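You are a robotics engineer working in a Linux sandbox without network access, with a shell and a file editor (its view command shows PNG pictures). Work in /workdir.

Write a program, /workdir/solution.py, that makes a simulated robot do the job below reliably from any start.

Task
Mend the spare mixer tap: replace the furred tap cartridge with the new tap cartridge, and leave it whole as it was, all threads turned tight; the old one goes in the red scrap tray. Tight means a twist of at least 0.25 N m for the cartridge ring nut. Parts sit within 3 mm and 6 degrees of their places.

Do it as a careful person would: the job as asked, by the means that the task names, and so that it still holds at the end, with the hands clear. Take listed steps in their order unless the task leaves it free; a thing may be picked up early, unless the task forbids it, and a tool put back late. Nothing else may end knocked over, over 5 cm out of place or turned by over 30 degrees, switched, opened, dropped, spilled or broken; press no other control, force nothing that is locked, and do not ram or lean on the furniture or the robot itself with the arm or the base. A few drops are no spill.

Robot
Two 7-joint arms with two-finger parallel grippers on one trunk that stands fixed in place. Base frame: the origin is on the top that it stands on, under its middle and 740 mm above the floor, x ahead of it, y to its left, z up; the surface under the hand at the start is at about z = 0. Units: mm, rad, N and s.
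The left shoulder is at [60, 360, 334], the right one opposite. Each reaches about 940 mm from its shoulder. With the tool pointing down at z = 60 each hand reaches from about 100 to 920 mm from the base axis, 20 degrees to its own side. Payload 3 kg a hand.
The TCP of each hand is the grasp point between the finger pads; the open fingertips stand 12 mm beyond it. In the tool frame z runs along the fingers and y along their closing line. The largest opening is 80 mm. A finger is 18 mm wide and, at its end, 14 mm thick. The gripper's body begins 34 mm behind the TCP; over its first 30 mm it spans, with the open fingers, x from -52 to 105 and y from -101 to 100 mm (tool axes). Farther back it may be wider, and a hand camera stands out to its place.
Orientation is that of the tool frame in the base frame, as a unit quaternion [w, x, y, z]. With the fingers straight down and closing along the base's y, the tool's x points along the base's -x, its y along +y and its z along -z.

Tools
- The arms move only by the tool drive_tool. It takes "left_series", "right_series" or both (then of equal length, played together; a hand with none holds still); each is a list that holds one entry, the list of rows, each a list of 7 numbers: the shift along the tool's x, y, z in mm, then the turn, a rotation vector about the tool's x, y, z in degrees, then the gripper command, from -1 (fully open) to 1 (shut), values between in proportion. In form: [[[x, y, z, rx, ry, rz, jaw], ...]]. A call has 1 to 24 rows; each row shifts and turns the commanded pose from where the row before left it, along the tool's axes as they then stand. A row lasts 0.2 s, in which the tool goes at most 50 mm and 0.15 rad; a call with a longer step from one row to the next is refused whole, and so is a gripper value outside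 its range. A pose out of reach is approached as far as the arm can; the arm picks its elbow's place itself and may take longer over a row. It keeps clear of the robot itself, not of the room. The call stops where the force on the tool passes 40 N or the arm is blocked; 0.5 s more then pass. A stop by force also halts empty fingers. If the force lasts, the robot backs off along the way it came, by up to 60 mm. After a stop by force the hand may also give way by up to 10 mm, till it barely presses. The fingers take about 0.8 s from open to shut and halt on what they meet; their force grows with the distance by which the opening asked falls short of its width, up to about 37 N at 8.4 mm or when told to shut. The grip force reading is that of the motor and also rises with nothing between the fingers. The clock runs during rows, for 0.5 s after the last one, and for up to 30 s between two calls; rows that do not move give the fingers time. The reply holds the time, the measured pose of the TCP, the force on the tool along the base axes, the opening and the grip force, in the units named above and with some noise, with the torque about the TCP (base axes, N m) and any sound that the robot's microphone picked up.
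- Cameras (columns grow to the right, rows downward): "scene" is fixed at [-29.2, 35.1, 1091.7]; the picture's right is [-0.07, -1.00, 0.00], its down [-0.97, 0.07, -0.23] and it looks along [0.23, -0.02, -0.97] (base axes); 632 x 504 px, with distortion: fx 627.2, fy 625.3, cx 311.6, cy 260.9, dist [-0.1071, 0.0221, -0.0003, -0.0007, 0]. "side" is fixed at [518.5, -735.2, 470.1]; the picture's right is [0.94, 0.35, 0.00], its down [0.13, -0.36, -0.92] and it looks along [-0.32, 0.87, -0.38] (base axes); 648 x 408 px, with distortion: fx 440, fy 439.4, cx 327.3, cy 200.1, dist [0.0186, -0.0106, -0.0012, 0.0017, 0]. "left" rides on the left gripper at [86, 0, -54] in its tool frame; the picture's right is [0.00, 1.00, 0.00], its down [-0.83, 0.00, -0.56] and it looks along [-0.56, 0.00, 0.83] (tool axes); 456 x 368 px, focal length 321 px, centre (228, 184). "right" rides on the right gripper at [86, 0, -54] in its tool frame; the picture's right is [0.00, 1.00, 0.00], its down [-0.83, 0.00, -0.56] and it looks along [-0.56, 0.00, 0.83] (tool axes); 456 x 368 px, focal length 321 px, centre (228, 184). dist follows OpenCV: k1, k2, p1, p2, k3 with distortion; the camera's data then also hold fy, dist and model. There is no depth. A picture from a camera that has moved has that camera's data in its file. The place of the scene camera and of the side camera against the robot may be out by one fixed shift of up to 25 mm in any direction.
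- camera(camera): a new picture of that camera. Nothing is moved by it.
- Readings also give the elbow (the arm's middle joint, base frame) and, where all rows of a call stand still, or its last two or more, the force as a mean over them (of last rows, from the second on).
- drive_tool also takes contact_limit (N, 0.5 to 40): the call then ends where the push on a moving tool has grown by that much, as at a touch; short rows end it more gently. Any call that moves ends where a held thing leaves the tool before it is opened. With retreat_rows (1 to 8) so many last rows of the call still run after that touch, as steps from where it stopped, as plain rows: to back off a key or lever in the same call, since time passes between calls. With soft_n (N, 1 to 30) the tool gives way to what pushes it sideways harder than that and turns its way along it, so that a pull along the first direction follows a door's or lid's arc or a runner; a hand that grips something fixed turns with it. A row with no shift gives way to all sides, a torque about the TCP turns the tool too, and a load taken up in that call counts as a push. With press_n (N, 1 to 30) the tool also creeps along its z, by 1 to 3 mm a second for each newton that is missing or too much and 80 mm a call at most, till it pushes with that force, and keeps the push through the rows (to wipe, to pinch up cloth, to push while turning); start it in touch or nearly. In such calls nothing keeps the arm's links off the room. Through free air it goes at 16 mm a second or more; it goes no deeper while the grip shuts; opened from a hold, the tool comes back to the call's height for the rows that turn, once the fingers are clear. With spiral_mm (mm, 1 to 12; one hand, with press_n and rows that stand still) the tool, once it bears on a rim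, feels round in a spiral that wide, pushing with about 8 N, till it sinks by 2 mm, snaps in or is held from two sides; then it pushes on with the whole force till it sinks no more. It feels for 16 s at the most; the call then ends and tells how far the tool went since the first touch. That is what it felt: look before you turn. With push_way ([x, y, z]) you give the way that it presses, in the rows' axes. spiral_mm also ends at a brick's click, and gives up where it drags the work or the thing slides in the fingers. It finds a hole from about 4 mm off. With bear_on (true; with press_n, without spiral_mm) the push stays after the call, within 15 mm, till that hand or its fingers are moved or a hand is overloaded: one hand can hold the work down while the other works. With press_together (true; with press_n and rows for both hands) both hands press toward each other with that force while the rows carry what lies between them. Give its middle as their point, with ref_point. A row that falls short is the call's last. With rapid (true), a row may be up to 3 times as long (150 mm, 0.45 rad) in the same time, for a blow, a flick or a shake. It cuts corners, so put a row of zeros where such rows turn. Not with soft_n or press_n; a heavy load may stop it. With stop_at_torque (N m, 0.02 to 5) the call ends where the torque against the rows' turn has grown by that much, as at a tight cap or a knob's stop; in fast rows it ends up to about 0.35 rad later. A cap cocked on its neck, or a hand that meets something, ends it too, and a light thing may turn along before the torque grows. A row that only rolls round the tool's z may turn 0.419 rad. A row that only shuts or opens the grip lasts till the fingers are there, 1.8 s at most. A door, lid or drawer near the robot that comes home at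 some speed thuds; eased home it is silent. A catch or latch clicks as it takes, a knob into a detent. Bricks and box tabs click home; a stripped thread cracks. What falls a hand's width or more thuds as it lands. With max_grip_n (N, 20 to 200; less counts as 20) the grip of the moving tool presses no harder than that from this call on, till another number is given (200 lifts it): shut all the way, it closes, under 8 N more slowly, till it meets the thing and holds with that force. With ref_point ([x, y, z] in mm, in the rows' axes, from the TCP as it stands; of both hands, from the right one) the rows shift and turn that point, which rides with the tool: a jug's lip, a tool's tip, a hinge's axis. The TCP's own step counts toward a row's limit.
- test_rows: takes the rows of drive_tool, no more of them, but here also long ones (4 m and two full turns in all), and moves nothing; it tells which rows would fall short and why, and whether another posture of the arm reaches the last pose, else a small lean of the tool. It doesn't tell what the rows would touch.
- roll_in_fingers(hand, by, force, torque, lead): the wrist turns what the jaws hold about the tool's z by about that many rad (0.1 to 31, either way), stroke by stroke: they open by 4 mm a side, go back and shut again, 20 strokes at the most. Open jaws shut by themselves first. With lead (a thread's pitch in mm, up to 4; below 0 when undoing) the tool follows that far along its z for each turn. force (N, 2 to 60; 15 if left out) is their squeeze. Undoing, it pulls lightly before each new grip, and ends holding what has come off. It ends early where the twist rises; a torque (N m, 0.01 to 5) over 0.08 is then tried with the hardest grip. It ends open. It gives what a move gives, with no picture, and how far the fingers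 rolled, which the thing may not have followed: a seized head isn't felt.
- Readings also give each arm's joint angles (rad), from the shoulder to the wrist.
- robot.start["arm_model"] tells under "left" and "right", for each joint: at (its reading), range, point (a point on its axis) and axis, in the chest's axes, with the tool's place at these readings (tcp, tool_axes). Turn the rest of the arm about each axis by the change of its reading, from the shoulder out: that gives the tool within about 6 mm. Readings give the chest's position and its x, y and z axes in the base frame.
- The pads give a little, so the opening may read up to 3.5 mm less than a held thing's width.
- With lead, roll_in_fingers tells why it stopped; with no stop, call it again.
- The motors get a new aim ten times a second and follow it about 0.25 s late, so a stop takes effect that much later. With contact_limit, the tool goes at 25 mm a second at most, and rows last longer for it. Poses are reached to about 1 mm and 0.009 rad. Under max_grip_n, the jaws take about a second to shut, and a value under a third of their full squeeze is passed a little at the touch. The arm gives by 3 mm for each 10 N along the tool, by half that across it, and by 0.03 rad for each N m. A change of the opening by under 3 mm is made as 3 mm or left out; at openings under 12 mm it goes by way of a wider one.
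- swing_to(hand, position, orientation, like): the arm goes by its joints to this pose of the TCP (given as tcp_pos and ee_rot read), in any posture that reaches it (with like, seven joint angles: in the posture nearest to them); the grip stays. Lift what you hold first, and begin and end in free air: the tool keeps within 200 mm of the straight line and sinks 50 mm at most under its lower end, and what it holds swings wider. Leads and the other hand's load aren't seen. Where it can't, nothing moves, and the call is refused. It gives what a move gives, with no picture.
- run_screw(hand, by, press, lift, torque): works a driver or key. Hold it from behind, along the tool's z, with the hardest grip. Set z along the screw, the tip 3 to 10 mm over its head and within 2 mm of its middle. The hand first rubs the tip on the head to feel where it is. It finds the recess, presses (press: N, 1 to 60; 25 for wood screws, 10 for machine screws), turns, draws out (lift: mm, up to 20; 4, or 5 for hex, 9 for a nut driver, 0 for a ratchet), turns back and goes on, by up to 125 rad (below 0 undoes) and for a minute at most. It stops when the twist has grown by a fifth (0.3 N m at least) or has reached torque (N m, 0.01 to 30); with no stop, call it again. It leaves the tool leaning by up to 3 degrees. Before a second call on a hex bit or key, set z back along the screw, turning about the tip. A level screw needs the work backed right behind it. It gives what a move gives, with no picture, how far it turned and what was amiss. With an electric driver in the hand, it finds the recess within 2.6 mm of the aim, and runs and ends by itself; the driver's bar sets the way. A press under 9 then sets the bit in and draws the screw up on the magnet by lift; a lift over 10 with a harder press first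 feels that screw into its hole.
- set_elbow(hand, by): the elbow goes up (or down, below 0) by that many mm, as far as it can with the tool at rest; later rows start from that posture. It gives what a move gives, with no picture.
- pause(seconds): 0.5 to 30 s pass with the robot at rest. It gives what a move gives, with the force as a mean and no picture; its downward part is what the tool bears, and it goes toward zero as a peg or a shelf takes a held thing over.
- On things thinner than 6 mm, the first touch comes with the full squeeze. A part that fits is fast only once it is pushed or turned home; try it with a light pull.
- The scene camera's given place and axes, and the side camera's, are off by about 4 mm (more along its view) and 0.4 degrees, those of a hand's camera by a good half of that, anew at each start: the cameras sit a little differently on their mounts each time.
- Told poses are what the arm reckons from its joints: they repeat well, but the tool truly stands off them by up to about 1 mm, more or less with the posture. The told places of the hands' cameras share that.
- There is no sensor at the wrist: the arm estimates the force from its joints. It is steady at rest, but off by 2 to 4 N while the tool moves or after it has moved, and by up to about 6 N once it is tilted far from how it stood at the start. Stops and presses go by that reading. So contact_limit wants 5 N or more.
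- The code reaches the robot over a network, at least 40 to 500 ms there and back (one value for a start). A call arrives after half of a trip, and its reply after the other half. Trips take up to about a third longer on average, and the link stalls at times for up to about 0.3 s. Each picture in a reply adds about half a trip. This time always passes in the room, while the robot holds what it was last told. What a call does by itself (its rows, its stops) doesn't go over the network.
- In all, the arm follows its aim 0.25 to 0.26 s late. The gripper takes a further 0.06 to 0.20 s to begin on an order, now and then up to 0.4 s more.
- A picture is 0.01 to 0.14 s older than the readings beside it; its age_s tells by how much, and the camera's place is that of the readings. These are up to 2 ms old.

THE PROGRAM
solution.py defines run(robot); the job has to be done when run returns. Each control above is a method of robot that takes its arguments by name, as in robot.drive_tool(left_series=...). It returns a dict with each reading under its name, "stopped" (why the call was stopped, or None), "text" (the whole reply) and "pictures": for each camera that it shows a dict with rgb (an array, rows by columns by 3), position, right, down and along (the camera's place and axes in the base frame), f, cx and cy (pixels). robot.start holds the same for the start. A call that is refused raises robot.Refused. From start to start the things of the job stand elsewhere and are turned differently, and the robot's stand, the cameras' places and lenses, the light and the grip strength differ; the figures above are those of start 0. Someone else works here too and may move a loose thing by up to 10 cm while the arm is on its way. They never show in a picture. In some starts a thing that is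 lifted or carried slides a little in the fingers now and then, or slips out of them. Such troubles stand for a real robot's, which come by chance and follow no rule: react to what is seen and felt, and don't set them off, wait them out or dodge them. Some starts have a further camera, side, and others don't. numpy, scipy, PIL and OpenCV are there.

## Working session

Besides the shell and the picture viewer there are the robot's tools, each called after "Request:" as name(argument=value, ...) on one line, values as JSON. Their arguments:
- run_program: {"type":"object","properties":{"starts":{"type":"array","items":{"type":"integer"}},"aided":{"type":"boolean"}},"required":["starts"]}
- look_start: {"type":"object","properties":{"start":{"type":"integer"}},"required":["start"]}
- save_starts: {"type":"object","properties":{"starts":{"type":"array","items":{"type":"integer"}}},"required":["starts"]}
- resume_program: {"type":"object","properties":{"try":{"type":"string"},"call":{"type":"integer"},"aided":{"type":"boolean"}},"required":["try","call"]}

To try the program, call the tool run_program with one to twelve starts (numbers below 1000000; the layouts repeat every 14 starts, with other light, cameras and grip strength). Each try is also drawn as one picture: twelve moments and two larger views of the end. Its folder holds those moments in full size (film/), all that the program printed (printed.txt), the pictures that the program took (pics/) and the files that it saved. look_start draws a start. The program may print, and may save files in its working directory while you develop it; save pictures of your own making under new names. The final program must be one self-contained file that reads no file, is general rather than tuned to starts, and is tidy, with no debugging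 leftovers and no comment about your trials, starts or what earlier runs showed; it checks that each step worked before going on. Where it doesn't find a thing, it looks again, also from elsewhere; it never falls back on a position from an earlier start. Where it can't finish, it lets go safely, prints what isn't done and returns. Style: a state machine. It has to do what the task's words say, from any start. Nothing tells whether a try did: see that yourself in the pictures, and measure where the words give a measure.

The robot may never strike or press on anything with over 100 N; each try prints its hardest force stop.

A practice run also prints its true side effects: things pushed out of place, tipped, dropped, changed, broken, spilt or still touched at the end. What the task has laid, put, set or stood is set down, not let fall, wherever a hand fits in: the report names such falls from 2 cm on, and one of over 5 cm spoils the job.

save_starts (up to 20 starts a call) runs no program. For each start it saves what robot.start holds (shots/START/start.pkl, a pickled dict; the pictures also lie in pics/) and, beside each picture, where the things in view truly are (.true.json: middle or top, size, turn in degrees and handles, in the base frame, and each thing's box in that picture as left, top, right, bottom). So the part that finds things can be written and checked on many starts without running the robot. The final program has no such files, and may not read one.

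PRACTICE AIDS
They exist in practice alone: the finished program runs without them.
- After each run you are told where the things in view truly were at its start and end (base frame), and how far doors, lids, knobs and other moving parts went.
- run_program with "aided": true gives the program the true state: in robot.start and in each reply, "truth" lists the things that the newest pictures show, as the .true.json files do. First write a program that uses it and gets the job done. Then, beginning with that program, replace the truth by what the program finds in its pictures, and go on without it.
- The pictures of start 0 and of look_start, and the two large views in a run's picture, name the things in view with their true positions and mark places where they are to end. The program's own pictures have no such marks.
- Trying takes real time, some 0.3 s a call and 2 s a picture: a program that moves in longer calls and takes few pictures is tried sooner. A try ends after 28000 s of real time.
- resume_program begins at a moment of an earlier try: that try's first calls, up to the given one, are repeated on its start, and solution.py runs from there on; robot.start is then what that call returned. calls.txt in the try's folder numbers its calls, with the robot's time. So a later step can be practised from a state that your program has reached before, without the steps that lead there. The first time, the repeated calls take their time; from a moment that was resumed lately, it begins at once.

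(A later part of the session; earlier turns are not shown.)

View /tmp/m450.png

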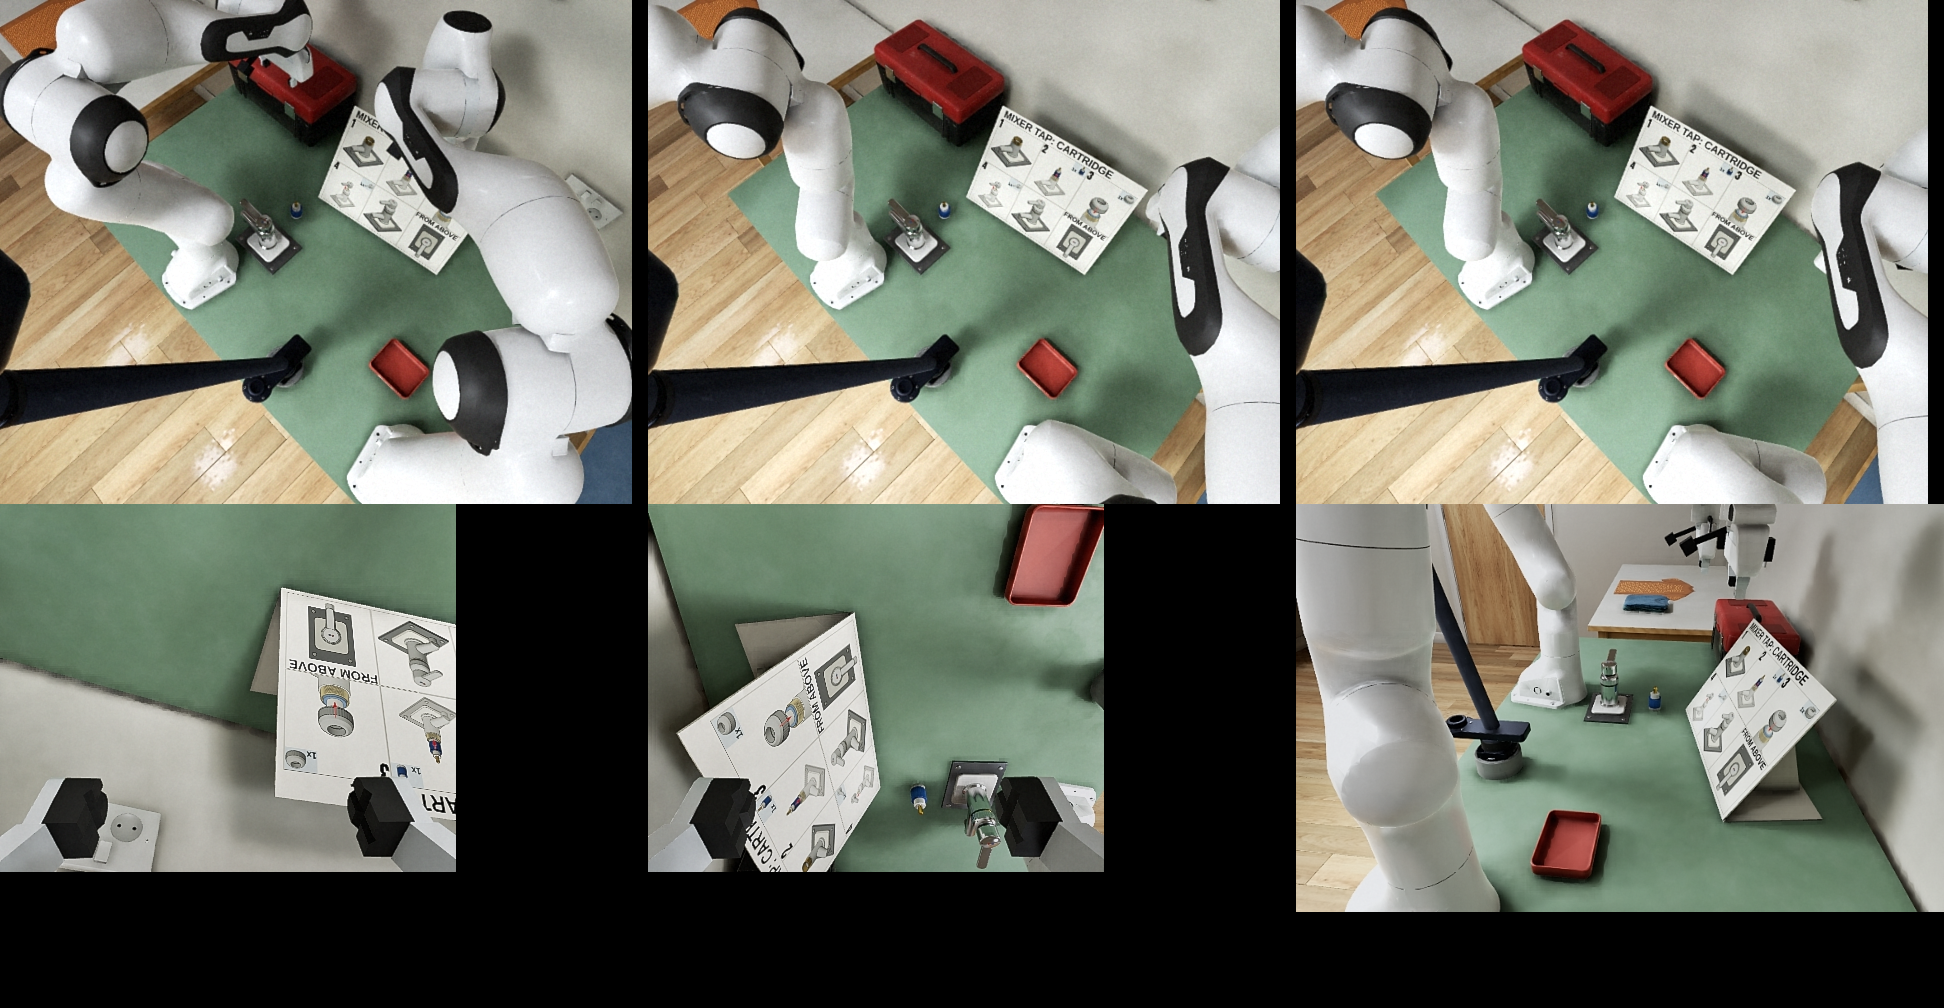

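```bash
cd /workdir; wc -l dev/src/*; sed -n 1,420p dev/src/f_job.py
```

```text
   105 dev/src/a_head.py
   120 dev/src/b_view.py
   274 dev/src/c_parts.py
    95 dev/src/d_survey.py
   499 dev/src/e_motion.py
   962 dev/src/f_job.py
  2055 total
# --------------------------------------------------------------------------------------- job

HOVER = 65.0            # a grasp is looked at from this far back
HAND_HEIGHT = 105.0     # the least height of an empty hand on its way
CARRY_HEIGHT = 40.0     # how high a part is lifted off the table
SAG = 20.0              # how much lower a part may hang that has slipped
TIGHT_TWIST = 0.5       # N m, twice what the ring nut needs
PITCHES = (0, -12, -25, -35, -50, 12, 22, 30, 36)                         # of the grasps worth trying
LAST_RESORTS = ((62, []), (80, []), (80, ["margin"]), (80, ["margin", "robot"]))    # openings, and what to disregard
LEVER_TURNS = np.array([0, 12, -12, 24, -24, 180, 168, 192, 156, 204.0])     # of the hand against the handle


class State(Enum):
    SURVEY = auto()         # map the table from above
    LOOK_ROUND = auto()     # look for the tap and the tray with the hands' cameras
    MEASURE_TAP = auto()    # find the tap exactly with the hand's camera
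    DECIDE = auto()         # choose the next step from where the parts are
    FETCH = auto()          # take a part up from the table, or pull it off the tap
    SHIFT = auto()          # get any hold on a part that lies too cramped for a proper one
    UNSCREW = auto()        # undo the ring nut and lift it off
    PARK = auto()           # stand the held part on the table
    SCRAP = auto()          # set the old cartridge down in the tray
    MOUNT = auto()          # put the held part on the tap
    TIGHTEN = auto()        # screw the ring nut tight
    SEARCH = auto()         # look for a part that is not where it was
    RECOVER = auto()        # get clear after a step has gone wrong
    RESCUE = auto()         # put a part that is held askew down in the open
    INSPECT = auto()        # look the finished job over and withdraw
    GIVE_UP = auto()        # let go safely and say what is not done
    DONE = auto()


class Job:
    """The state machine. Each state does one step, checks it, and returns the next state."""

    STEPS, TROUBLES = 160, 14       # it gives up after so many of either

    def __init__(self, robot):
        self.robot, self.room = robot, Room()
        self.arms = [Arm(robot, side, self.room) for side in ("left", "right")]
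        self.worker = self.scrapper = None  # the arms that are to work on the tap and to go to the tray
        self.arm = None                     # the arm that is in use
        self.tap = self.tray = None
        self.overheads, self.close_views = [], []
        self.scene_shift = np.zeros(3)      # the error of the scene camera's told place
        self.measured = False
        self.lies = {}                      # the parts that are not in the hand, as last seen
        self.lost = {}                      # the parts to be searched for, with the places where they last were
        self.losses = []                    # each part that was lost, with the place
        self.part = None                    # the part that the present step is about
        self.hold = None                    # how the hand holds it, while it does
        self.screwed = THREAD_TURN          # how far the ring nut is turned on
        self.axis = None                    # where the ring nut's axis is, as seen and then as felt
        self.strokes = None                 # the yaws between which the hand can turn the ring nut
        self.lever_costs = None             # what speaks against each of the LEVER_TURNS on the tap
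        self.scrapped, self.fitted = False, []
        self.handovers = 0                  # how often the old cartridge has been left to the other hand

    def run(self):
        state, troubles = State.SURVEY, 0
        for step in count():
            if state is State.DONE:
                return
            try:
                if state is not State.GIVE_UP and (step > self.STEPS or troubles > self.TROUBLES):
                    raise Stuck("too much has gone wrong")
                state = getattr(self, state.name.lower())()
            except (Trouble, self.robot.Refused) as trouble:
                print(f"{state.name.lower()}: {trouble}")
                state, troubles = State.RECOVER, troubles + 1
            except Exception as reason:
                print(f"Giving up: {reason}.")
                state = State.DONE if state is State.GIVE_UP else State.GIVE_UP

    # The states.

    def survey(self):
        pictures = self.robot.start["pictures"]
        self.overheads = [View(pictures["scene"])]
        self.close_views = [View(pictures[arm.side]) for arm in self.arms]
        self.spot_layout()
        for arm in self.arms[::-1]:
            self.put_away(arm)
        self.overheads.insert(0, self.overhead())
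        self.spot_layout()
        self.arm, rest = self.arms[0], self.arms[0].pose
        for twist in (0, 1.6 * self.arm.twist_middle):
            if self.arm.travel(rest + [0, 0, 0, twist, 0]):
                self.close_views.append(self.arm.look())
        self.spot_layout()
        return State.MEASURE_TAP if self.tap and self.tray else State.LOOK_ROUND

    def look_round(self):
        for x, y in product((230, 480), (230, 0, -230)):
            self.close_views += filter(None, [self.look_at((x, y), 480)])
            self.spot_layout()
            if self.tap and self.tray:
                return State.MEASURE_TAP
        raise Stuck("the tap or the scrap tray is nowhere to be seen")

    def measure_tap(self):
        arm = self.worker = self.scrapper = self.bring_out(self.arms[0])
        self.see_past(arm)
        rough, whole = self.tap.foot, assembly([LEVER, NUT, OLD])
        poses = np.vstack([poses_over(rough, z, np.arange(0, 360, 15.0)) for z in (235, 335)])
        while True:
            pose = arm.reach(poses, arm.cost(poses, 0) + poses[:, 2], 0)
            if pose is None:
                raise Stuck("the tap cannot be made out from close by")
            views = [arm.look()]
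            found = fit(whole, search_tap(views[0], rough).lie, views, (5, 5, 3, 0, 0, 5))
            if found.share > 0.3 and pose[2] < LAYERS[-1]:
                break
            poses = poses[(poses[:, 2] != pose[2]) | (abs(wrap(poses[:, 3] - pose[3])) > 25)]
            self.close_views += views
            self.map_room()
        self.place_tap(found.lie)
        for z, sides in ((225, (0.05, 0.9)), (175, (0.92, 0.5, 0.05))):
            low, high = self.yaw_window(z, 140, 80)
            for side in sides:
                if arm.travel(pose_at(self.tap.foot, z, low + side * (high - low))):
                    arm.raise_elbow()
                    views.append(arm.look())
        tap, arm.mount = calibrate(whole, self.tap, views)
        self.place_tap(tap)

        self.scene_shift = tap.foot - rough
        for view in self.overheads:
            view.origin = view.told_origin + self.scene_shift
        self.overheads.append(self.overhead())
        self.close_views += views
        self.measured, self.axis = True, tap.foot
        self.spot_layout()
        self.strokes = self.yaw_window(NUT.seat + NUT.grip, 120, NUT.width + 16)
        self.lever_costs = self.rate_lever_turns()
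        if NEW not in self.lies:
            self.lost[NEW] = tap.foot
        return State.DECIDE

    def decide(self):
        due = next((part for part in (NEW, NUT, LEVER) if part not in self.fitted), None)
        in_the_way = [part for part in (LEVER, NUT, OLD, NEW) if part not in self.fitted and self.on_tap(part)]
        if self.hold:
            if self.part is OLD:
                return State.SCRAP
            return State.MOUNT if self.part is due and self.scrapped and not in_the_way else State.PARK
        if self.lost:
            self.part = next(iter(self.lost))
            return State.SEARCH
        if due is NUT and in_the_way == [NUT] and self.on_thread():
            return State.TIGHTEN
        self.part = in_the_way[0] if in_the_way else due if self.scrapped else OLD
        if self.part is None:
            return State.INSPECT
        return State.UNSCREW if self.part is NUT and self.on_thread() else State.FETCH

    def fetch(self):
        part, lie = self.part, self.lies[self.part]
        from_tap, grasps = self.on_tap(part), self.grasps(part, lie)
        if not grasps:
            return State.SHIFT
        poses, widths, costs = grasps
        back = max(HOVER, HAND_HEIGHT - lie.at(part.middle)[2])
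        opening = min(widths[costs.argmin()] + (26 if from_tap else 34), 80)
        pose = self.reach_by_either(poses, costs + self.rim_costs(poses, opening), back, self.around(part), opening)
        if pose is None:
            return State.SHIFT
        width, grasp = widths[(poses == pose).all(axis=1)][0], Lie.of_tool(pose).within(lie)

        for distance in (0,) if from_tap else (28, 0):
            if not self.see_again(part, SEEN if distance else SEEN / 2):
                self.arm.retreat(backed_off(pose, back))
                return self.lose(part, lie.at(part.middle))
            tool = grasp.out_of(self.lies[part])
            if apart(tool.foot, pose) > 9 and distance:
                return State.DECIDE
            self.approach(backed_off(pose_of(tool.foot, tool.axes), distance))
        self.close_on(width)
        self.take_up(self.lies[part])
        self.lift()
        return State.DECIDE

    def shift(self):
        part, lie = self.part, self.lies[self.part]
        back = max(HOVER, HAND_HEIGHT - lie.at(part.middle)[2])
        for opening, ignore in () if self.on_tap(part) else LAST_RESORTS:
            poses = self.rough_grasps(part, lie, opening)
            costs = abs(poses[:, 4]) / 3 + poses[:, 2]
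            if "robot" in ignore:
                costs = -2 * self.room.clearance(backed_off(poses, 90)[:, :3], 0.0, self.arm)
            costs += self.rim_costs(poses, opening)
            pose = self.reach_by_either(poses, costs, back, self.around(part) + ignore, opening)
            if pose is not None:
                break
        else:
            print(f"Neither hand can get at what looks like the {part.name}.")
            return self.lose(part, lie.at(part.middle))
        if not self.see_again(part, SEEN / 2) or apart(self.lies[part].at(part.middle), lie.at(part.middle)) > 12:
            return self.lose(part, lie.at(part.middle))
        self.approach(pose)
        self.arm.grip = self.arm.jaws(*np.linspace(opening, 0, 12), 0)
        self.take_up(lie)
        return State.RESCUE if self.arm.grip > 4 else State.RECOVER

    def unscrew(self):
        low, high = self.strokes
        arm = self.grip_nut(low)
        while True:
            self.screwed -= high - low
            self.stroke(high)
            if self.screwed < 240:
                z = arm.measured()[2]
                arm.move(raised(arm.pose, 4.5), rest=3)
                if arm.measured()[2] > z + 3 and arm.force()[2] > -5:
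                    break
            if self.screwed < -THREAD_TURN:
                raise Stuck("the ring nut does not come loose")
            self.grip_nut(low, again=True)
        self.screwed = 0.0
        self.take_up(Lie.standing(self.axis, arm.measured()[2] - NUT.grip))
        self.lift()
        return State.DECIDE

    def park(self):
        arm, part = self.arm, self.part
        for pitch in (self.hold.best_pitch()[0], arm.pose[4]):      # stood up, or else the way it is held
            poses, costs = self.free_spots(pitch)
            if arm.reach(raised(poses, CARRY_HEIGHT), costs, 0, onward=-CARRY_HEIGHT - 4) is not None:
                break
        else:
            raise Stuck(f"there is no room for the {part.name}")
        lie = self.touch_down(0.0)
        self.release()
        if lie.tilt > 8 or part.lowest(lie) > 4:
            return self.lose(part, lie.at(part.middle))
        self.note(part, Lie.standing(lie.foot, 0, lie.heading))
        return State.DECIDE if self.see_again(part, SEEN / 2) else self.lose(part, lie.foot)

    def scrap(self):
        arm, height = self.arm, TRAY_RIM + 18
        for leeway in (12, 12, 25, 25):
            poses, costs = self.tray_poses()
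            if arm.reach(raised(poses, height - TRAY_FLOOR), costs, 0, onward=TRAY_FLOOR - height) is None:
                return self.hand_over()
            seen = spot_tray_again(arm.look(), self.tray)
            if seen and apart(seen[0], self.tray.foot) < leeway:
                break
            self.place_tray(*(seen or self.find_tray()))
        else:
            raise Trouble("the scrap tray is not under the hand")
        try:
            arm.move(arm.pose + np.r_[(seen[0] - self.held().at(OLD.halfway))[:2] / 2, 0, 0, 0])
            lie = self.touch_down(TRAY_FLOOR)
        except OutOfReach:
            self.lift()
            return self.hand_over()
        self.release()
        self.scrapped = self.shows_in_tray(arm.look())
        return State.DECIDE if self.scrapped else self.lose(OLD, lie.foot)

    def mount(self):
        arm, part = self.arm, self.part
        entry = MOUTH if part is NEW else STEM_TOP
        home = part.seat + (THREAD_PITCH * THREAD_TURN / 360 if part is NUT else 0)
        if arm is not self.worker or abs(self.hold.upright_pitch) > (27 if part is NEW else 14):
            return State.PARK
        if part is LEVER:
            yaws = [self.tap.heading + arm.measured()[3] - self.held().heading]
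        elif part is NUT:
            yaws = self.strokes[1] - np.arange(0, 30, 5.0)
        else:
            yaws = np.arange(0, 360, 15.0)
        poses = np.array([self.hold.pose_for(self.tap.foot, home, yaw) for yaw in yaws])
        costs = arm.cost(raised(poses, -8 * (part is NEW)), 0, self.around(part))
        if part is NUT:
            costs += self.strokes[1] - yaws
        pose = arm.reach(raised(poses, entry + 20 - home), costs, 0, onward=home - entry - 20)
        if pose is None:
            return State.PARK

        # A nut that catches its thread in a firm grip jolts the arm, so it is left to slide the last of the way.
        aimed, enough = home + np.array((3, 5.5) if part is NUT else (-1, 3.5))
        for ahead, aside in ((0, 0), (0, 0), (1.6, 0), (-1.6, 0), (0, 1.6), (0, -1.6)):
            view = arm.look()
            self.see_held(view)
            aim = self.see_tap(view).foot + ahead * level(pose[3]) + aside * level(pose[3] + 90)
            arm.move(self.hold.pose_for(aim, entry + 5, pose[3]), rest=2)
            arm.settle(0.5)
            arm.lower(self.hold.pose_for(aim, aimed, pose[3]))
            if part is LEVER and self.held().foot[2] > enough:
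                arm.feel_in()
            if self.held().foot[2] < enough:
                break
            arm.move(raised(arm.pose, entry + 20 - self.held().foot[2]), step=8, rest=1)
        else:
            print(f"The {part.name} does not go on; taking it anew.")
            return State.PARK

        if part is not NUT:
            arm.press(26 if part is NEW else 33, 5)
        self.note(part, Lie.standing(self.tap.foot, home, self.tap.heading))
        self.release()
        for _ in range(2):
            if part is LEVER and not arm.latched:
                self.press_lever()
        if not self.check_seat(part, home) or part is LEVER and not arm.latched:
            return self.lose(part, self.tap.foot)
        if part is not NUT:
            self.fitted.append(part)
        return State.DECIDE

    def tighten(self):
        low, high = self.strokes
        arm = self.grip_nut(high)
        while self.screwed < THREAD_TURN - 90:
            turn = min(high - low, THREAD_TURN - 70 - self.screwed)
            self.screwed += turn
            if self.stroke(high - turn, stop_at_torque=0.6):
                self.screwed = THREAD_TURN
            self.grip_nut(high, again=True)
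        for _ in range(45):     # in short turns, which keep the hand within the yaws that it has room for
            tight = arm.roll(by=0.5, force=60, torque=TIGHT_TWIST, lead=THREAD_PITCH)
            if tight:
                break
            self.grip_nut(high, again=True)
        self.screwed = THREAD_TURN
        self.note(NUT, Lie.standing(self.tap.foot, NUT.seat))
        self.release()
        arm.untwist()
        if not tight or not self.check_seat(NUT, NUT.seat):
            raise Trouble("the ring nut is not tight on its seat")
        self.fitted.append(NUT)
        return State.DECIDE

    def search(self):
        part = self.part
        self.room.things["unseen"] = [Block(self.tap.foot, 170, 45)]
        for place in self.places_to_search(self.lost[part]):
            view = self.look_at(place, 265)
            if view is None:
                continue
            self.place_tray(*(spot_tray_again(view, self.tray) or (self.tray.foot, self.tray.heading)))
            for guess in self.guesses(part, view, place):
                lie = self.confirm(part, guess, view)
                if lie:
                    del self.lost[part], self.room.things["unseen"]
                    self.note(part, lie)
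                    self.map_room()
                    self.scrapped |= part is OLD and self.settled_in_tray(lie)
                    return State.DECIDE
        raise Stuck(f"the {part.name} is nowhere to be found within reach")

    def recover(self):
        arm = self.arm
        if not self.measured:
            for arm in self.arms:
                if arm.reply.get("stopped") and arm.barred:
                    self.note_obstacle(arm.barred[-1], 1000)
                    arm.retreat(arm.home)
            return State.SURVEY
        grip, arm.grip = arm.grip, 0.0
        arm.grip = opening = arm.jaws(arm.opening)
        if self.hold and opening < 4:
            self.lose(self.part, self.held().at(self.part.middle))
        if self.hold and opening < grip - 3:
            return State.RESCUE
        if not self.hold:
            arm.jaws(max(opening + 16, 40))
            arm.retreat(backed_off(arm.pose, 30), step=8)
            arm.retreat(raised(arm.pose, np.clip(200 - arm.pose[2], 0, 40)), step=8, rest=1)
        else:
            self.lift()
        return State.DECIDE

    def rescue(self):
        arm, lie = self.arm, self.held()
        self.take_up(Lie(lie.foot - SAG * UP, lie.axes))
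        self.get_clear()
        places, room = self.free_places()
        poses = arm.pose + (places - point(lie.at(self.part.middle), self.part.lowest(self.held()) - 15)) @ np.eye(3, 5)
        costs = apart(poses, arm.pose) / 12 - np.minimum(room, 100) + 25 * self.losses_at(places, 40)
        if arm.reach(poses, costs + arm.cost(poses, 0), 0) is None:
            raise Stuck(f"there is no room for the {self.part.name}")
        self.lower_and_let_go()
        return self.lose(self.part, arm.pose)

    def inspect(self):
        for arm in self.arms:
            self.put_away(arm)
        if not self.worker.latched:
            self.fitted.remove(LEVER)
            return State.DECIDE
        if not self.shows_in_tray(self.overhead()):
            view = self.look_at(self.tray.foot, 265)
            if view and not self.shows_in_tray(view):
                self.scrapped = False
                return self.lose(OLD, self.tray.foot)
            self.put_away(self.arm)
        print("The tap has its new cartridge, and the old one is in the scrap tray.")
        return State.DONE

    def give_up(self):
        undone = [f"the {part.name} is not fitted" for part in (NEW, NUT, LEVER) if part not in self.fitted]
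        print("Not done:", "; ".join(["the old cartridge is not in the tray"] * (not self.scrapped) + undone))
        for step in (self.park, self.lower_and_let_go, lambda: self.put_away(self.arm)):
            with suppress(Trouble, Stuck, self.robot.Refused):
                if self.arm and (self.hold or step != self.park):
                    step()
        return State.DONE

    # What is where.

    def note(self, part, lie):
        self.lies[part] = lie
        self.room.things[part.name] = [Block(centre, centre[2] + 0.7 * radius, radius) for centre, radius in
                                       zip(lie.at(part.balls[:, :3]), part.balls[:, 3])]

    def note_obstacle(self, place, height):
        self.room.things.setdefault("obstacles", []).append(Block(place, height, 30))
```

```bash
cd /workdir; sed -n 420,962p dev/src/f_job.py
```

```text
    def forget(self, part):
        self.lies.pop(part, None)
        self.room.things.pop(part.name, None)

    def lose(self, part, place):
        print(f"Looking for the {part.name}.")
        self.forget(part)
        self.lost[part], self.hold, self.arm.load = point(place, 0), None, NO_LOAD
        self.losses.append((part, place))
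        return State.DECIDE

    def hand_over(self):
        """The arm in use cannot reach into the tray: have the old cartridge parked for the other one."""
        self.scrapper = next(arm for arm in self.arms if arm is not self.arm)
        self.handovers += 1
        if self.handovers > 4:
            raise Stuck("the scrap tray is out of reach")
        return State.PARK

    def taker(self):
        """The arm that should take the present part up."""
        return self.scrapper if self.part is OLD else self.worker

    def take_up(self, lie):
        """From now on the part, which lies so, rides with the hand."""
        self.forget(self.part)
        self.hold = Hold(self.part, lie.within(self.arm.tool()))
        self.arm.load = np.c_[self.hold.lie.at(self.part.balls[:, :3]), self.part.balls[:, 3]]

    def held(self):
        return self.hold.lie.out_of(self.arm.tool())

    def on_tap(self, part):
        middle = self.lies[part].at(part.middle) if part in self.lies else None
        return middle is not None and apart(middle, self.tap.foot) < 35 and middle[2] > 65

    def on_thread(self):
        return self.on_tap(NUT) and self.lies[NUT].foot[2] < NUT.seat + 7.5

    def settled_in_tray(self, lie):
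        """Tell whether the old cartridge is in the tray: clear of the rim, or else not to be laid any better."""
        middle = lie.at(OLD.middle)
        leaning = 10 < lie.tilt < 80
        return self.surface(middle) == TRAY_FLOOR and (not leaning or self.losses_at(middle, 60) > 1)

    def around(self, part):
        """The things that the hand may come close to when it handles this part."""
        if part in self.lies and not self.on_tap(part):
            return [part.name, "tray"]
        return ["tap", part.name] + [other.name for other in self.lies if self.on_tap(other)]

    def place_tap(self, lie):
        tap = self.tap = Lie.standing(lie.foot, 0, lie.heading)
        self.room.things["tap"] = [Block(tap.foot, MOUTH, 26), Block(tap.foot, 7, 0, tap.heading, PLATE),
                                   Block(tap.foot, 18, 0, tap.heading, PLINTH),
                                   Block(tap.at((55, 0, 0)), 75, 15, tap.heading, (50, 0))]
        for part in (LEVER, NUT, OLD):
            self.note(part, Lie.standing(tap.foot, part.seat, tap.heading))

    def place_tray(self, place, heading):
        self.tray = Lie.standing(place, 0, heading)
        self.room.things["tray"] = [Block(place, TRAY_RIM, 12, heading, np.array(TRAY) - 10)]
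        self.room.things["tray's rim"] = [
            Block(self.tray.foot + out * level(heading + turn), TRAY_RIM, 0, heading + turn, (0, along))
            for turn, (out, along) in zip((0, 90, 180, 270), (TRAY, TRAY[::-1]) * 2)]

    # Seeing.

    def overhead(self):
        view = View(self.robot.camera(camera="scene")["pictures"]["scene"])
        view.origin = view.told_origin + self.scene_shift
        return view

    def spot_layout(self):
        """Take from the pictures so far where the things roughly are, and map the room round them."""
        def first(spot):
            return next((found for found in map(spot, self.overheads + self.close_views) if found is not None), None)

        tap, tray, blue = None if self.measured else first(spot_tap), first(spot_tray), first(spot_blue)
        if tap is not None:
            self.tap = Lie.standing(tap)
            self.room.things["tap"] = [Block(tap, 150, 125)]
            self.arms.sort(key=lambda arm: abs(apart(tap, arm.shoulder) - 500))
        if tray is not None:
            self.place_tray(*tray)
        if blue is not None:
            self.note(NEW, Lie.standing(blue))
        self.map_room()

    def see_past(self, arm):
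        """Take one more picture from above; first the arm moves aside, if it hides the tap's surroundings."""
        poses = arm.aloft(np.sign(arm.shoulder[1]) * np.arange(30.0, -70, -10))
        forearm = np.linspace(*arm.joints(poses)[:2], 8)
        gaps = distance_to_segment(forearm, self.tap.foot, self.overheads[0].origin).min(axis=0)
        if gaps[0] < 150:
            arm.reach(poses, arm.cost(poses, 0) - gaps, 0)
        self.overheads.append(self.overhead())
        self.spot_layout()

    def map_room(self):
        small = [(thing.foot, half[0] + 10) for thing, half in ((self.tap, PLATE), (self.tray, TRAY)) if thing]
        self.room.map(self.overheads, self.close_views, small)

    def see_tap(self, view):
        """Where this picture shows the tap; seen from the pose of the work, it shares that pose's errors."""
        found = fit(assembly(filter(self.on_tap, self.lies)), self.tap, [view], (0.7, 0.7, 0.7, 0, 0, 0))
        return found.lie if found.share > SEEN else self.tap

    def see_on_tap(self, part, view):
        """The part's lie on the tap, or None if this picture looks more like the tap without it."""
        tap = self.see_tap(view)
        if part is LEVER:
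            lies = [Lie.standing(tap.foot, part.seat + rise, turn) for rise in (0, 6) for turn in range(0, 360, 6)]
            lever = search(part.solids, lies, view, 0, (1, 1, 3, 0, 0, 5)).lie
            tap = Lie.standing(tap.foot, tap.foot[2], lever.heading)
        rest = assembly(other for other in self.lies if other is not part and self.on_tap(other))
        heights = part.seat + np.arange(-2, 13, 0.5)
        gains = [Outline(rest + [solid.lifted(z) for solid in part.solids], tap, view).gain(tap) for z in heights]
        if max(gains) - Outline(rest, tap, view).gain(tap) < (-20 if part is NUT else 60):
            return None
        return Lie.standing(tap.foot, heights[np.argmax(gains)], tap.heading)

    def see_again(self, part, least):
        """Check from close by that the part is where it was, and bring its lie on the table up to date."""
        view = self.arm.look()
        if self.on_tap(part):
            return self.see_on_tap(part, view) is not None
        found = search(part.solids, [self.lies[part]], view, 14, FLAT)
        if found.share > SEEN:
            self.note(part, found.lie)
        return found.share > least

    def see_held(self, view):
        """Measure how the part lies in the fingers now: it may have slid down or swung."""
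        tool, long = self.arm.tool(), self.part in (OLD, NEW)
        leeway = (0.7 * long, 2, 4, 0, 3 * long, 0)
        guesses = [self.hold.lie.nudged(np.array([*tool.axes[2] * -slide, 0, swing, 0]))
                   for slide, swing in [(0, 0), (3.5, 0), (7, 0), (12, 0)] + [(0, 7), (0, -7)] * long]
        fits = [fit(self.part.solids, guess.out_of(tool), [view], leeway, tool) for guess in guesses]
        found = max(fits, key=lambda found: found.gain * (1.12 if found is fits[0] else 1))
        if found.share > (0.15 if abs(self.hold.upright_pitch) < 30 else 0.28):
            self.take_up(found.lie)

    def check_seat(self, part, z):
        """Tell whether a picture shows the part on the tap at this height, and facing the tap's way."""
        lie = self.see_on_tap(part, self.arm.look())
        return lie is not None and abs(lie.foot[2] - z) < 3 and abs(wrap(lie.heading - self.tap.heading)) < 4

    def shows_in_tray(self, view):
        """Tell whether this picture shows something of the old cartridge's size amid the tray's red."""
        points = GRID + 0.7 * TRAY_RIM * UP
        red = (view.from_above(view.red, points) > 0.5) & (apart(GRID, self.tray.foot) < 190)
        if not red.any():
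            return False
        inside = cv2.fillConvexPoly(np.zeros(red.shape, np.uint8), cv2.convexHull(max(blobs(red), key=len)), 1)
        other = cv2.erode(inside, disc(2)) & (view.from_above(~view.red & ~view.table, points) > 0.5)
        return cv2.morphologyEx(other, cv2.MORPH_OPEN, disc(2)).any()

    def find_tray(self):
        """The tray is not where it was: look for it from above. Returns its middle and heading."""
        self.put_away(self.arm)
        found = spot_tray(self.overhead())
        self.bring_out(self.arm)
        if found is None:
            raise Trouble("the scrap tray is not to be seen")
        return found

    def look_at(self, place, distance, unlike=None):
        """A hand's picture of a place from this far, if possible from another side than a given view; or None."""
        target = point(place, 110 if self.measured and apart(place, self.tap.foot) < 30 else 15)
        yaws, pitches, farther = np.array(list(product(np.arange(0, 360, 15.0), (0, -15, -30, 15), (0, 100)))).T
        poses = np.c_[np.tile(target, (len(yaws), 1)), yaws, pitches]
        poses[:, :3] -= tool_axes(poses) @ CAMERA + (distance + farther[:, None]) * (tool_axes(poses) @ CAMERA_AIM)
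        poses[:, 2] = np.maximum(poses[:, 2], HAND_HEIGHT)
        costs = abs(pitches + 5) / 3 + farther / 3
        if unlike:
            costs += np.maximum(75 - abs(wrap(poses[:, 3] - bearing(target - unlike.origin))), 0) / 2
        return None if self.reach_by_either(poses, costs, 0, [], 80.0) is None else self.arm.look()

    def places_to_search(self, last):
        """Where a part was last, then what has changed as seen from above, then all over the table."""
        yield last
        for arm in self.arms:
            self.put_away(arm)
        spots = self.strange_spots(self.overhead(), last, 900, self.overheads[0])
        yield from sorted(spots, key=lambda spot: apart(spot, last))[:6]
        places = GRID[45::45, 10::45].reshape(-1, 3)
        places = places[self.room.clearance(places, 0.0, self.arm, self.room.things) > 0]
        yield from places[np.argsort(apart(places, last))][:20]

    def strange_spots(self, view, near, span, before=None):
        """Places where this picture shows something small that is not known, or that an earlier one did not show."""
        def in_sight(spot):
            ray = spot + 20 * UP + np.arange(0, 400, 8)[:, None] * unit(view.origin - spot)
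            looker = None if before else self.arm
            return self.room.clearance(ray[ray[:, 2] < view.origin[2]], 0.0, looker, self.room.things).min() > -10

        blocks = [block for name, blocks in self.room.things.items() for block in blocks
                  if name not in ("unseen", "tray") and (block.height > 20 or not before)]
        known = view.covered(block.corners() for block in blocks) | (view.unchanged(before) if before else False)
        return list(filter(in_sight, spot_loose(view, known, near, span)))

    def surface(self, place):
        """The height of what a thing at this place rests on."""
        for thing, half, z in ((self.tap, PLINTH, 18.0), (self.tap, PLATE, 6.5), (self.tray, TRAY, TRAY_FLOOR)):
            if (abs(thing.local(point(place, 0))[:2]) < half).all():
                return z
        return 0.0

    def unexplained(self, view):
        """This view without the edges of the tap and of the other parts."""
        others = view.covered(lie.at(solid.places) for part, lie in self.lies.items() for solid in part.solids)
        return view.without(ndimage.binary_dilation(others), self.tap.at(Outline(TAP, self.tap, view).places))

    def losses_at(self, places, span):
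        """How often the present part has been lost within this span of each place."""
        return sum(apart(places, place) < span for part, place in self.losses if part is self.part)

    def guesses(self, part, view, place):
        """The lies that this picture suggests for the part round the place, the likeliest first."""
        spots = self.strange_spots(view, place, 190)
        spots = [spot for spot in spots if view.project(spot)[1] < 0.8 * len(view.rgb)][:5]
        spots += [place] * all(apart(spot, place) > 20 for spot in spots)
        plain = self.unexplained(view)
        fits = [search(part.solids, part.rests(spot, self.surface(spot)), plain, 20, FLAT) for spot in spots]
        lies = [found.lie for found in sorted(fits, key=lambda found: -found.share) if found.share > GLIMPSED]
        lies = [lie for lie in lies if self.losses_at(lie.at(part.middle), 12) < 3][:3]
        seated = self.see_on_tap(part, view) if apart(place, self.tap.foot) < 150 else None
        return [seated] * (seated is not None) + lies

    def confirm(self, part, guess, first):
        """Look at a guess closely from another side. Returns the part's lie, if both pictures show it."""
        place = guess.at(part.middle)
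        second = self.look_at(place, 175, first)
        if second is None:
            return None
        if place[2] > 65:
            return self.see_on_tap(part, second)
        views = [self.unexplained(view) for view in (first, second)]
        self.close_views[10:] = self.close_views[10:][-4:] + views
        found = search(part.solids, part.rests(place, self.surface(place)), views[1], 12, FLAT)
        if self.arm is self.worker:     # only its camera is measured well enough for two views to agree
            flat, free = (best_of(fit(part.solids, lie, views, leeway) for lie in (guess, found.lie))
                          for leeway in (FLAT, FREE))
            found = free if free.gain > 1.25 * flat.gain else flat
        column, row = np.maximum(second.project(found.lie.at(part.middle)).astype(int) - 25, 0)
        blue = second.blue[row:row + 50, column:column + 50].sum() > 375
        return found.lie if found.share > GLIMPSED and blue == (part is NEW) else None

    # Choosing poses.

    def yaw_window(self, z, most, opening):
        """With the hand over the tap: the widest range of yaw, up to the given one, that it has at this height."""
        arm = self.worker
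        yaws = bearing(self.tap.foot - arm.shoulder) + arm.twist_middle + np.arange(-140, 141, 5.0)
        poses = poses_over(self.tap.foot, z, yaws)
        room = np.minimum(arm.clearance(poses, ["tap"] + [part.name for part in (LEVER, NUT, OLD, NEW)], opening), 45)
        steps = most // 5
        while steps > 5:
            least = np.lib.stride_tricks.sliding_window_view(room, steps + 1).min(axis=1)
            first = np.argmax(least - abs(np.arange(len(least)) - len(least) / 2) / 10)
            if least[first] < 8:
                steps -= 1
                continue
            barred = [end for end, beyond in ((first, -6), (first + steps, 6))
                      if not arm.can_turn(poses[first + steps // 2], poses[end] + [0, 0, -2, beyond, 0])]
            if not barred:
                return yaws[first], yaws[first + steps]
            room[barred] = 0
        raise Stuck("there is no room to turn the hand over the tap")

    def rate_lever_turns(self):
        """With the hand over the tap: what speaks against each turn of the hand for pressing the lever on."""
        arm = self.worker
        poses = poses_over(self.tap.foot, LEVER.seat + LEVER.grip, self.tap.heading + LEVER_TURNS)
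        costs = arm.cost(poses, HOVER, ["tap"] + [part.name for part in (LEVER, NUT, OLD, NEW)], 68.0)
        cramped = [np.isinf(cost) or not arm.can_turn(pose, raised(pose, -14)) for pose, cost in zip(poses, costs)]
        return np.minimum(costs + abs(wrap(LEVER_TURNS)) / 12 + 20 * np.array(cramped), 80)

    def grasps(self, part, lie):
        """Poses that take hold of the part, with its width at each and what speaks against each."""
        axis, floor, slanted = lie.axes[:, 2], part.lowest(lie), 8 < lie.tilt < 172
        if slanted:
            yaws = bearing(axis) + np.array([0.0, 180.0])
        elif part is LEVER:
            yaws = bearing(lie.axes[:, 0]) + (LEVER_TURNS if lie.tilt < 90 else np.array([90, -90, 70, -70, 110, -110]))
        else:
            yaws = np.arange(0, 360, 15.0)
        against = np.zeros(len(yaws))
        if part is LEVER and lie.tilt <= 8:
            against = 1.5 * self.lever_costs
        options, places = [], self.free_places()[0][::2] if part is NEW and lie.tilt > 60 else None
        for (rank, (height, width)), (yaw, cost), pitch in product(enumerate(part.grips), zip(yaws, against), PITCHES):
            if pitch and self.on_tap(part) and not slanted:
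                continue
            pose = np.r_[lie.at((0, 0, height)), yaw, pitch]
            rise = max(floor + 1 + least_height(pitch) - pose[2], 0)
            pose = raised(pose, rise)
            if rise > 6 or not straddles(pose, width, part, lie):
                continue
            hold = Hold(part, lie.within(Lie.of_tool(pose)))
            if part is OLD:
                cost += abs(pitch)
            else:
                cost += 1.2 * min(abs(hold.upright_pitch), 25) + 2 * hold.best_pitch()[1]
            if places is not None and cost < 180:
                cost += 100 / max(self.places_with_room(hold, places), 1)
            options.append((pose, width, cost + 12 * (rank if lie.tilt < 45 else len(part.grips) - 1 - rank)))
        return [np.array(column) for column in zip(*options)]

    def places_with_room(self, hold, places):
        """At how many of these places the worker has room to put a part down that it holds so."""
        poses = places[:, None] @ np.eye(3, 5) + hold.poses_down(hold.best_pitch()[0])
        return (self.worker.clearance(poses, ["arms"], 70.0) > Arm.TIGHT).any(axis=1).sum()

    def rough_grasps(self, part, lie, opening):
        """Poses at any yaw that have the part between the fingers, which will turn it as they close."""
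        places = lie.at([part.middle, part.halfway])
        poses = [pose_at(place, max(place[2] + rise, part.lowest(lie) + least_height(pitch) + 0.5), yaw, pitch)
                 for place, rise, yaw, pitch in product(places, (0, 6), range(0, 360, 15), (0, -20, -40, 18, 30, 40))
                 if part.lowest(lie) + least_height(pitch) - hang(TIP_CORNERS, pitch) < place[2] - 2]
        poses = [pose for pose in poses if straddles(pose, opening - 9, part, lie)]
        return np.unique(np.reshape(poses, (-1, 5)), axis=0)

    def rim_costs(self, poses, opening):
        """Rules out the grasps that would have the tray's rim between the fingers, and so take the tray along."""
        between = np.linspace((0, -opening / 2, 4), (0, opening / 2, 4), 17)
        points = poses[:, None, :3] + between @ np.swapaxes(tool_axes(poses), -1, -2)
        gaps = np.min([block.distance(points) for block in self.room.things["tray's rim"]], axis=(0, 2))
        return np.where(gaps > 9, 0.0, np.inf)

    def free_places(self):
        """Up to 400 places of free table within the taker's reach, and the room round each."""
        places = GRID[::3, ::3].reshape(-1, 3)
        reach = apart(places, self.taker().shoulder)
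        places = places[(places[:, 0] > 80) & (apart(places, self.tap.foot) < 520) & (reach > 320) & (reach < 780)]
        room = self.room.clearance(places + 15 * UP, 0.0, self.arm)
        between = np.linspace(places, self.tap.foot, 12) + 40 * UP
        usable = (room > 26) & (self.room.clearance(between, 0.0, self.arm, self.room.things).min(axis=0) > 0)
        if not usable.any():
            raise Stuck(f"there is no room for the {self.part.name}")
        every = usable.sum() // 400 + 1
        return places[usable][::every], room[usable][::every]

    def free_spots(self, pitch):
        """Poses at this pitch that set the held part down on free table, so that it can well be taken again."""
        arm, hold = self.arm, self.hold
        places, room = self.free_places()
        wanted = 45 if abs(pitch - hold.upright_pitch) < 8 else 90
        costs = apart(places, self.tap.foot) / 12 - np.minimum(room, wanted) / 2 + 25 * self.losses_at(places, 40)

        poses = places[:, None] @ np.eye(3, 5) + hold.poses_down(pitch)
        twisting = abs(arm.polar(poses)[..., 3] - arm.polar(arm.pose)[3]) / 30
        costs = costs[:, None] + twisting + arm.cost(poses, 35, opening=70.0)
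        lie, usable = hold.lie.out_of(Lie.of_tool(hold.pose_for((0, 0), 0, 0, pitch))), np.isfinite(costs).any(axis=1)
        load, arm.load = arm.load, NO_LOAD
        costs[usable] += self.retaking_costs(lie, places[usable])
        arm.load = load
        best = np.arange(len(places)), costs.argmin(axis=1)
        return poses[best], costs[best]

    def retaking_costs(self, lie, places):
        """What speaks against taking the part up again from this lie, moved to each place and turned by each yaw."""
        part, taker = self.part, self.taker()
        lying = part is NEW and lie.tilt > 60 and self.grasps(part, lie)
        if lying:
            grasps, _, against = lying
            righting = [index for index in np.argsort(against) if against[index] < 180]
            options = {tuple(grasps[index, 3:]): (grasps[index], against[index]) for index in righting[::-1]}.values()
        else:
            turn = lie.heading + LEVER_TURNS[self.lever_costs.argmin()] if part is LEVER else 0
            options = [(pose_at((0, 0), part.grip, turn), 0)]
        costs, ignore = np.full((len(places), 1), 200.0), ["arms"] * (self.arm is not taker)
        shifts, back = places[:, None] @ np.eye(3, 5), max(HOVER, HAND_HEIGHT - lie.at(part.middle)[2])
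        for grasp, cost in options:
            poses = [np.r_[Lie.standing((0, 0), 0, yaw).at(grasp[:3]), grasp[3:] + (yaw, 0)] for yaw in PARKING_YAWS]
            costs = np.minimum(costs, cost + taker.cost(shifts + poses, back, ignore, 80.0))
        return costs if lying or part is LEVER else costs.min(axis=1, keepdims=True)

    def tray_poses(self):
        """Poses that set the old cartridge in the tray, standing or lying; steep ones as a last resort."""
        arm, poses, costs = self.arm, [], []
        outward = bearing(self.tray.foot - arm.shoulder)
        place, steepest = self.tray.foot + 8 * level(outward), -30 if self.handovers < 2 else -45
        for pitch, twist in product(np.arange(steepest, 21, 5.0), range(-120, 121, 30)):
            tilt = abs(wrap(pitch - self.hold.upright_pitch))
            if not self.hold.fall(pitch):
                pose = self.hold.pose_for(place, TRAY_FLOOR, outward + twist, pitch)
                pose[:2] += (place - self.hold.lie.out_of(Lie.of_tool(pose)).at(OLD.halfway))[:2]
                poses.append(pose)
                costs.append(0.8 * min(tilt, abs(tilt - 90)))
        poses = np.array(poses).reshape(-1, 5)
        return poses, costs + arm.cost(poses, HOVER, ["tray", "tray's rim"], 50.0)

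    # Going places.

    def reach_by_either(self, poses, costs, back, ignore, opening):
        """Let whichever hand can go and wait so far behind the best of these poses. Returns that pose, or None."""
        for arm in sorted(self.arms, key=lambda arm: arm is not self.taker()) if len(poses) else ():
            total = costs + arm.cost(poses, back, ignore + ["arms"] * (arm is not self.arm), opening)
            if np.isfinite(total).any():
                self.bring_out(arm).jaws(opening)
                pose = arm.reach(poses, total, back)
                if pose is not None:
                    return pose
        return None

    def put_away(self, arm):
        """An idle arm goes up and aside; one beside the tap points away from it, to leave the most room."""
        outward = np.sign(arm.shoulder[1])
        if arm.way_back is None:
            poses = arm.aloft(outward * np.arange(30.0, -70, -10))
            poses = np.vstack([poses[arm.clearance(poses) > arm.ROOMY], arm.home])
            if arm.reach(poses, np.arange(len(poses)), 0) is None:
                raise Stuck(f"the {arm.side} arm cannot withdraw")
            arm.swing(arm.pose)
            arm.way_back = arm.polar(arm.pose)[0]
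        beside = self.tap and apart(self.tap.foot, arm.shoulder) < 420 and arm is not self.arms[0]
        if beside and len(self.fitted) < 3 and abs(arm.polar(arm.pose)[0] - arm.way_back) < 1:
            arm.sweep(outward * np.clip(abs(wrap(bearing(arm.shoulder - self.tap.foot))) - 10, 80, 150))

    def bring_out(self, arm):
        for other in self.arms:
            if other is not arm:
                self.put_away(other)
        if arm.way_back is not None:
            turn = arm.polar(arm.pose)[0]
            for turn in np.linspace(turn, arm.way_back, int(np.ceil(abs(turn - arm.way_back) / 50)) + 1)[1:]:
                arm.swing(arm.aloft(turn))
        self.arm, arm.way_back = arm, None
        return arm

    # Handling.

    def approach(self, pose):
        if self.arm.move(pose, step=8, rest=2, contact_limit=12):
            self.arm.barred.append(pose)
            for part, lie in list(self.lies.items()):
                if part is not self.part and not self.on_tap(part) and apart(lie.foot, pose) < 130:
                    self.lose(part, lie.at(part.middle))
            raise Trouble(f"something is in the way of the {self.part.name}")
        self.arm.settle(0.8)

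    def close_on(self, width):
        self.arm.grip = self.arm.jaws(width + 6, width + 3, width, width - 3, 0, 0)
        if abs(self.arm.grip - width) > 4.5:
            self.lose(self.part, self.arm.pose)
            raise Trouble(f"the fingers closed to {self.arm.grip:.0f} mm, not on the {self.part.name}")

    def get_clear(self):
        """Draw the held part off the tap, or lift it off the table."""
        arm, lie = self.arm, self.held()
        low = self.part.lowest(lie)
        if apart(lie.foot, self.tap.foot) < 20 and low > 30:
            top = STEM_TOP if self.on_tap(OLD) or self.on_tap(NEW) else MOUTH
            arm.move(raised(arm.pose, max(top + 18 - low, 5)), step=4, rest=1)
        elif low < CARRY_HEIGHT:
            distance = (CARRY_HEIGHT - low) / max(np.cos(np.radians(arm.pose[4])), 0.6)
            arm.retreat(backed_off(arm.pose, distance), step=10, rest=1)

    def lift(self):
        self.get_clear()
        self.see_held(self.arm.look())

    def touch_down(self, z):
        """Lower the held part till it rests on the surface at this height. Returns how it lies then."""
        arm = self.arm
        self.see_held(arm.look())
        fall = self.hold.fall(arm.pose[4])
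        floor = z + hang(TIP_CORNERS, arm.pose[4]) + 1
        arm.lower(raised(arm.pose, max(z + (fall or -3) - self.part.lowest(self.held()), floor - arm.pose[2])))
        lie = self.held()
        if self.part.lowest(lie) > z + fall + 10:
            self.note_obstacle(lie.foot, self.part.lowest(lie))
            raise Trouble(f"the {self.part.name} has touched something on its way down")
        arm.ease()
        self.note(self.part, lie)
        return lie

    def release(self):
        arm = self.arm
        width = float(arm.read("opening"))
        self.hold, arm.load = None, NO_LOAD
        arm.slacken()
        arm.jaws(width + 3, width + 9, width + 26)
        arm.retreat(backed_off(arm.pose, 35))
        arm.retreat(raised(arm.pose, max(HOVER - 35, HAND_HEIGHT - arm.pose[2])), rest=1)
        arm.settle()

    def lower_and_let_go(self):
        arm = self.arm
        if self.hold:
            arm.move(pose_at(arm.pose, least_height(arm.pose[4]) + 2, *arm.pose[3:]), step=3, contact_limit=7)
        if arm.opening == 0:
            self.release()

    def nut_pose(self, place, yaw):
        undone = THREAD_TURN - np.clip(self.screwed, 0, THREAD_TURN)
        return pose_at(place, NUT.seat + NUT.grip + THREAD_PITCH * undone / 360, yaw)

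    def grip_nut(self, yaw, again=False):
        """Take hold of the ring nut on its thread: coming from afar, or again after a stroke."""
        self.part, arm, pose = NUT, self.bring_out(self.worker), self.nut_pose(self.axis, yaw)
        if again:
            arm.move(self.nut_pose(arm.measured(), arm.pose[3]))
            arm.slacken()
            arm.jaws(NUT.width + 16)
            arm.drive(np.linspace(arm.pose, pose, int(np.ceil(abs(yaw - arm.pose[3]) / 22)) + 1)[1:])
            arm.settle()
        else:
            arm.jaws(NUT.width + 24)
            if arm.reach(pose[None], [0], HOVER) is None:
                raise Stuck("the hand cannot get at the ring nut")
            self.approach(pose)
            arm.pose = pose
        self.close_on(NUT.width)
        return arm

    def stroke(self, yaw, **options):
        """Turn the gripped nut to this yaw, following its thread; screwing on, bear on it a little."""
        arm, start = self.arm, self.arm.measured()
        pose = raised(self.nut_pose(self.axis, yaw), -1.5 * (yaw < arm.pose[3]))
        rows = int(np.ceil(abs(yaw - arm.pose[3]) / 12))
        stopped = arm.drive([*np.linspace(arm.pose, pose, rows + 1)[1:], pose], **options)
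        if abs(arm.pose[3] - start[3]) > 45:
            self.axis = pivot(start, arm.measured())    # the nut has led the hand round its true axis
        return stopped

    def press_lever(self):
        """Press the lever home with the shut fingers."""
        arm = self.arm
        arm.jaws(0)
        top = pose_at(self.tap.foot, LEVER.seat + 27 + FINGERTIP, arm.pose[3])
        arm.move(raised(top, 40))
        arm.lower(top)
        arm.press(35, 6)
        arm.move(raised(top, 40))
        arm.jaws(68)


def run(robot):
    Job(robot).run()
```

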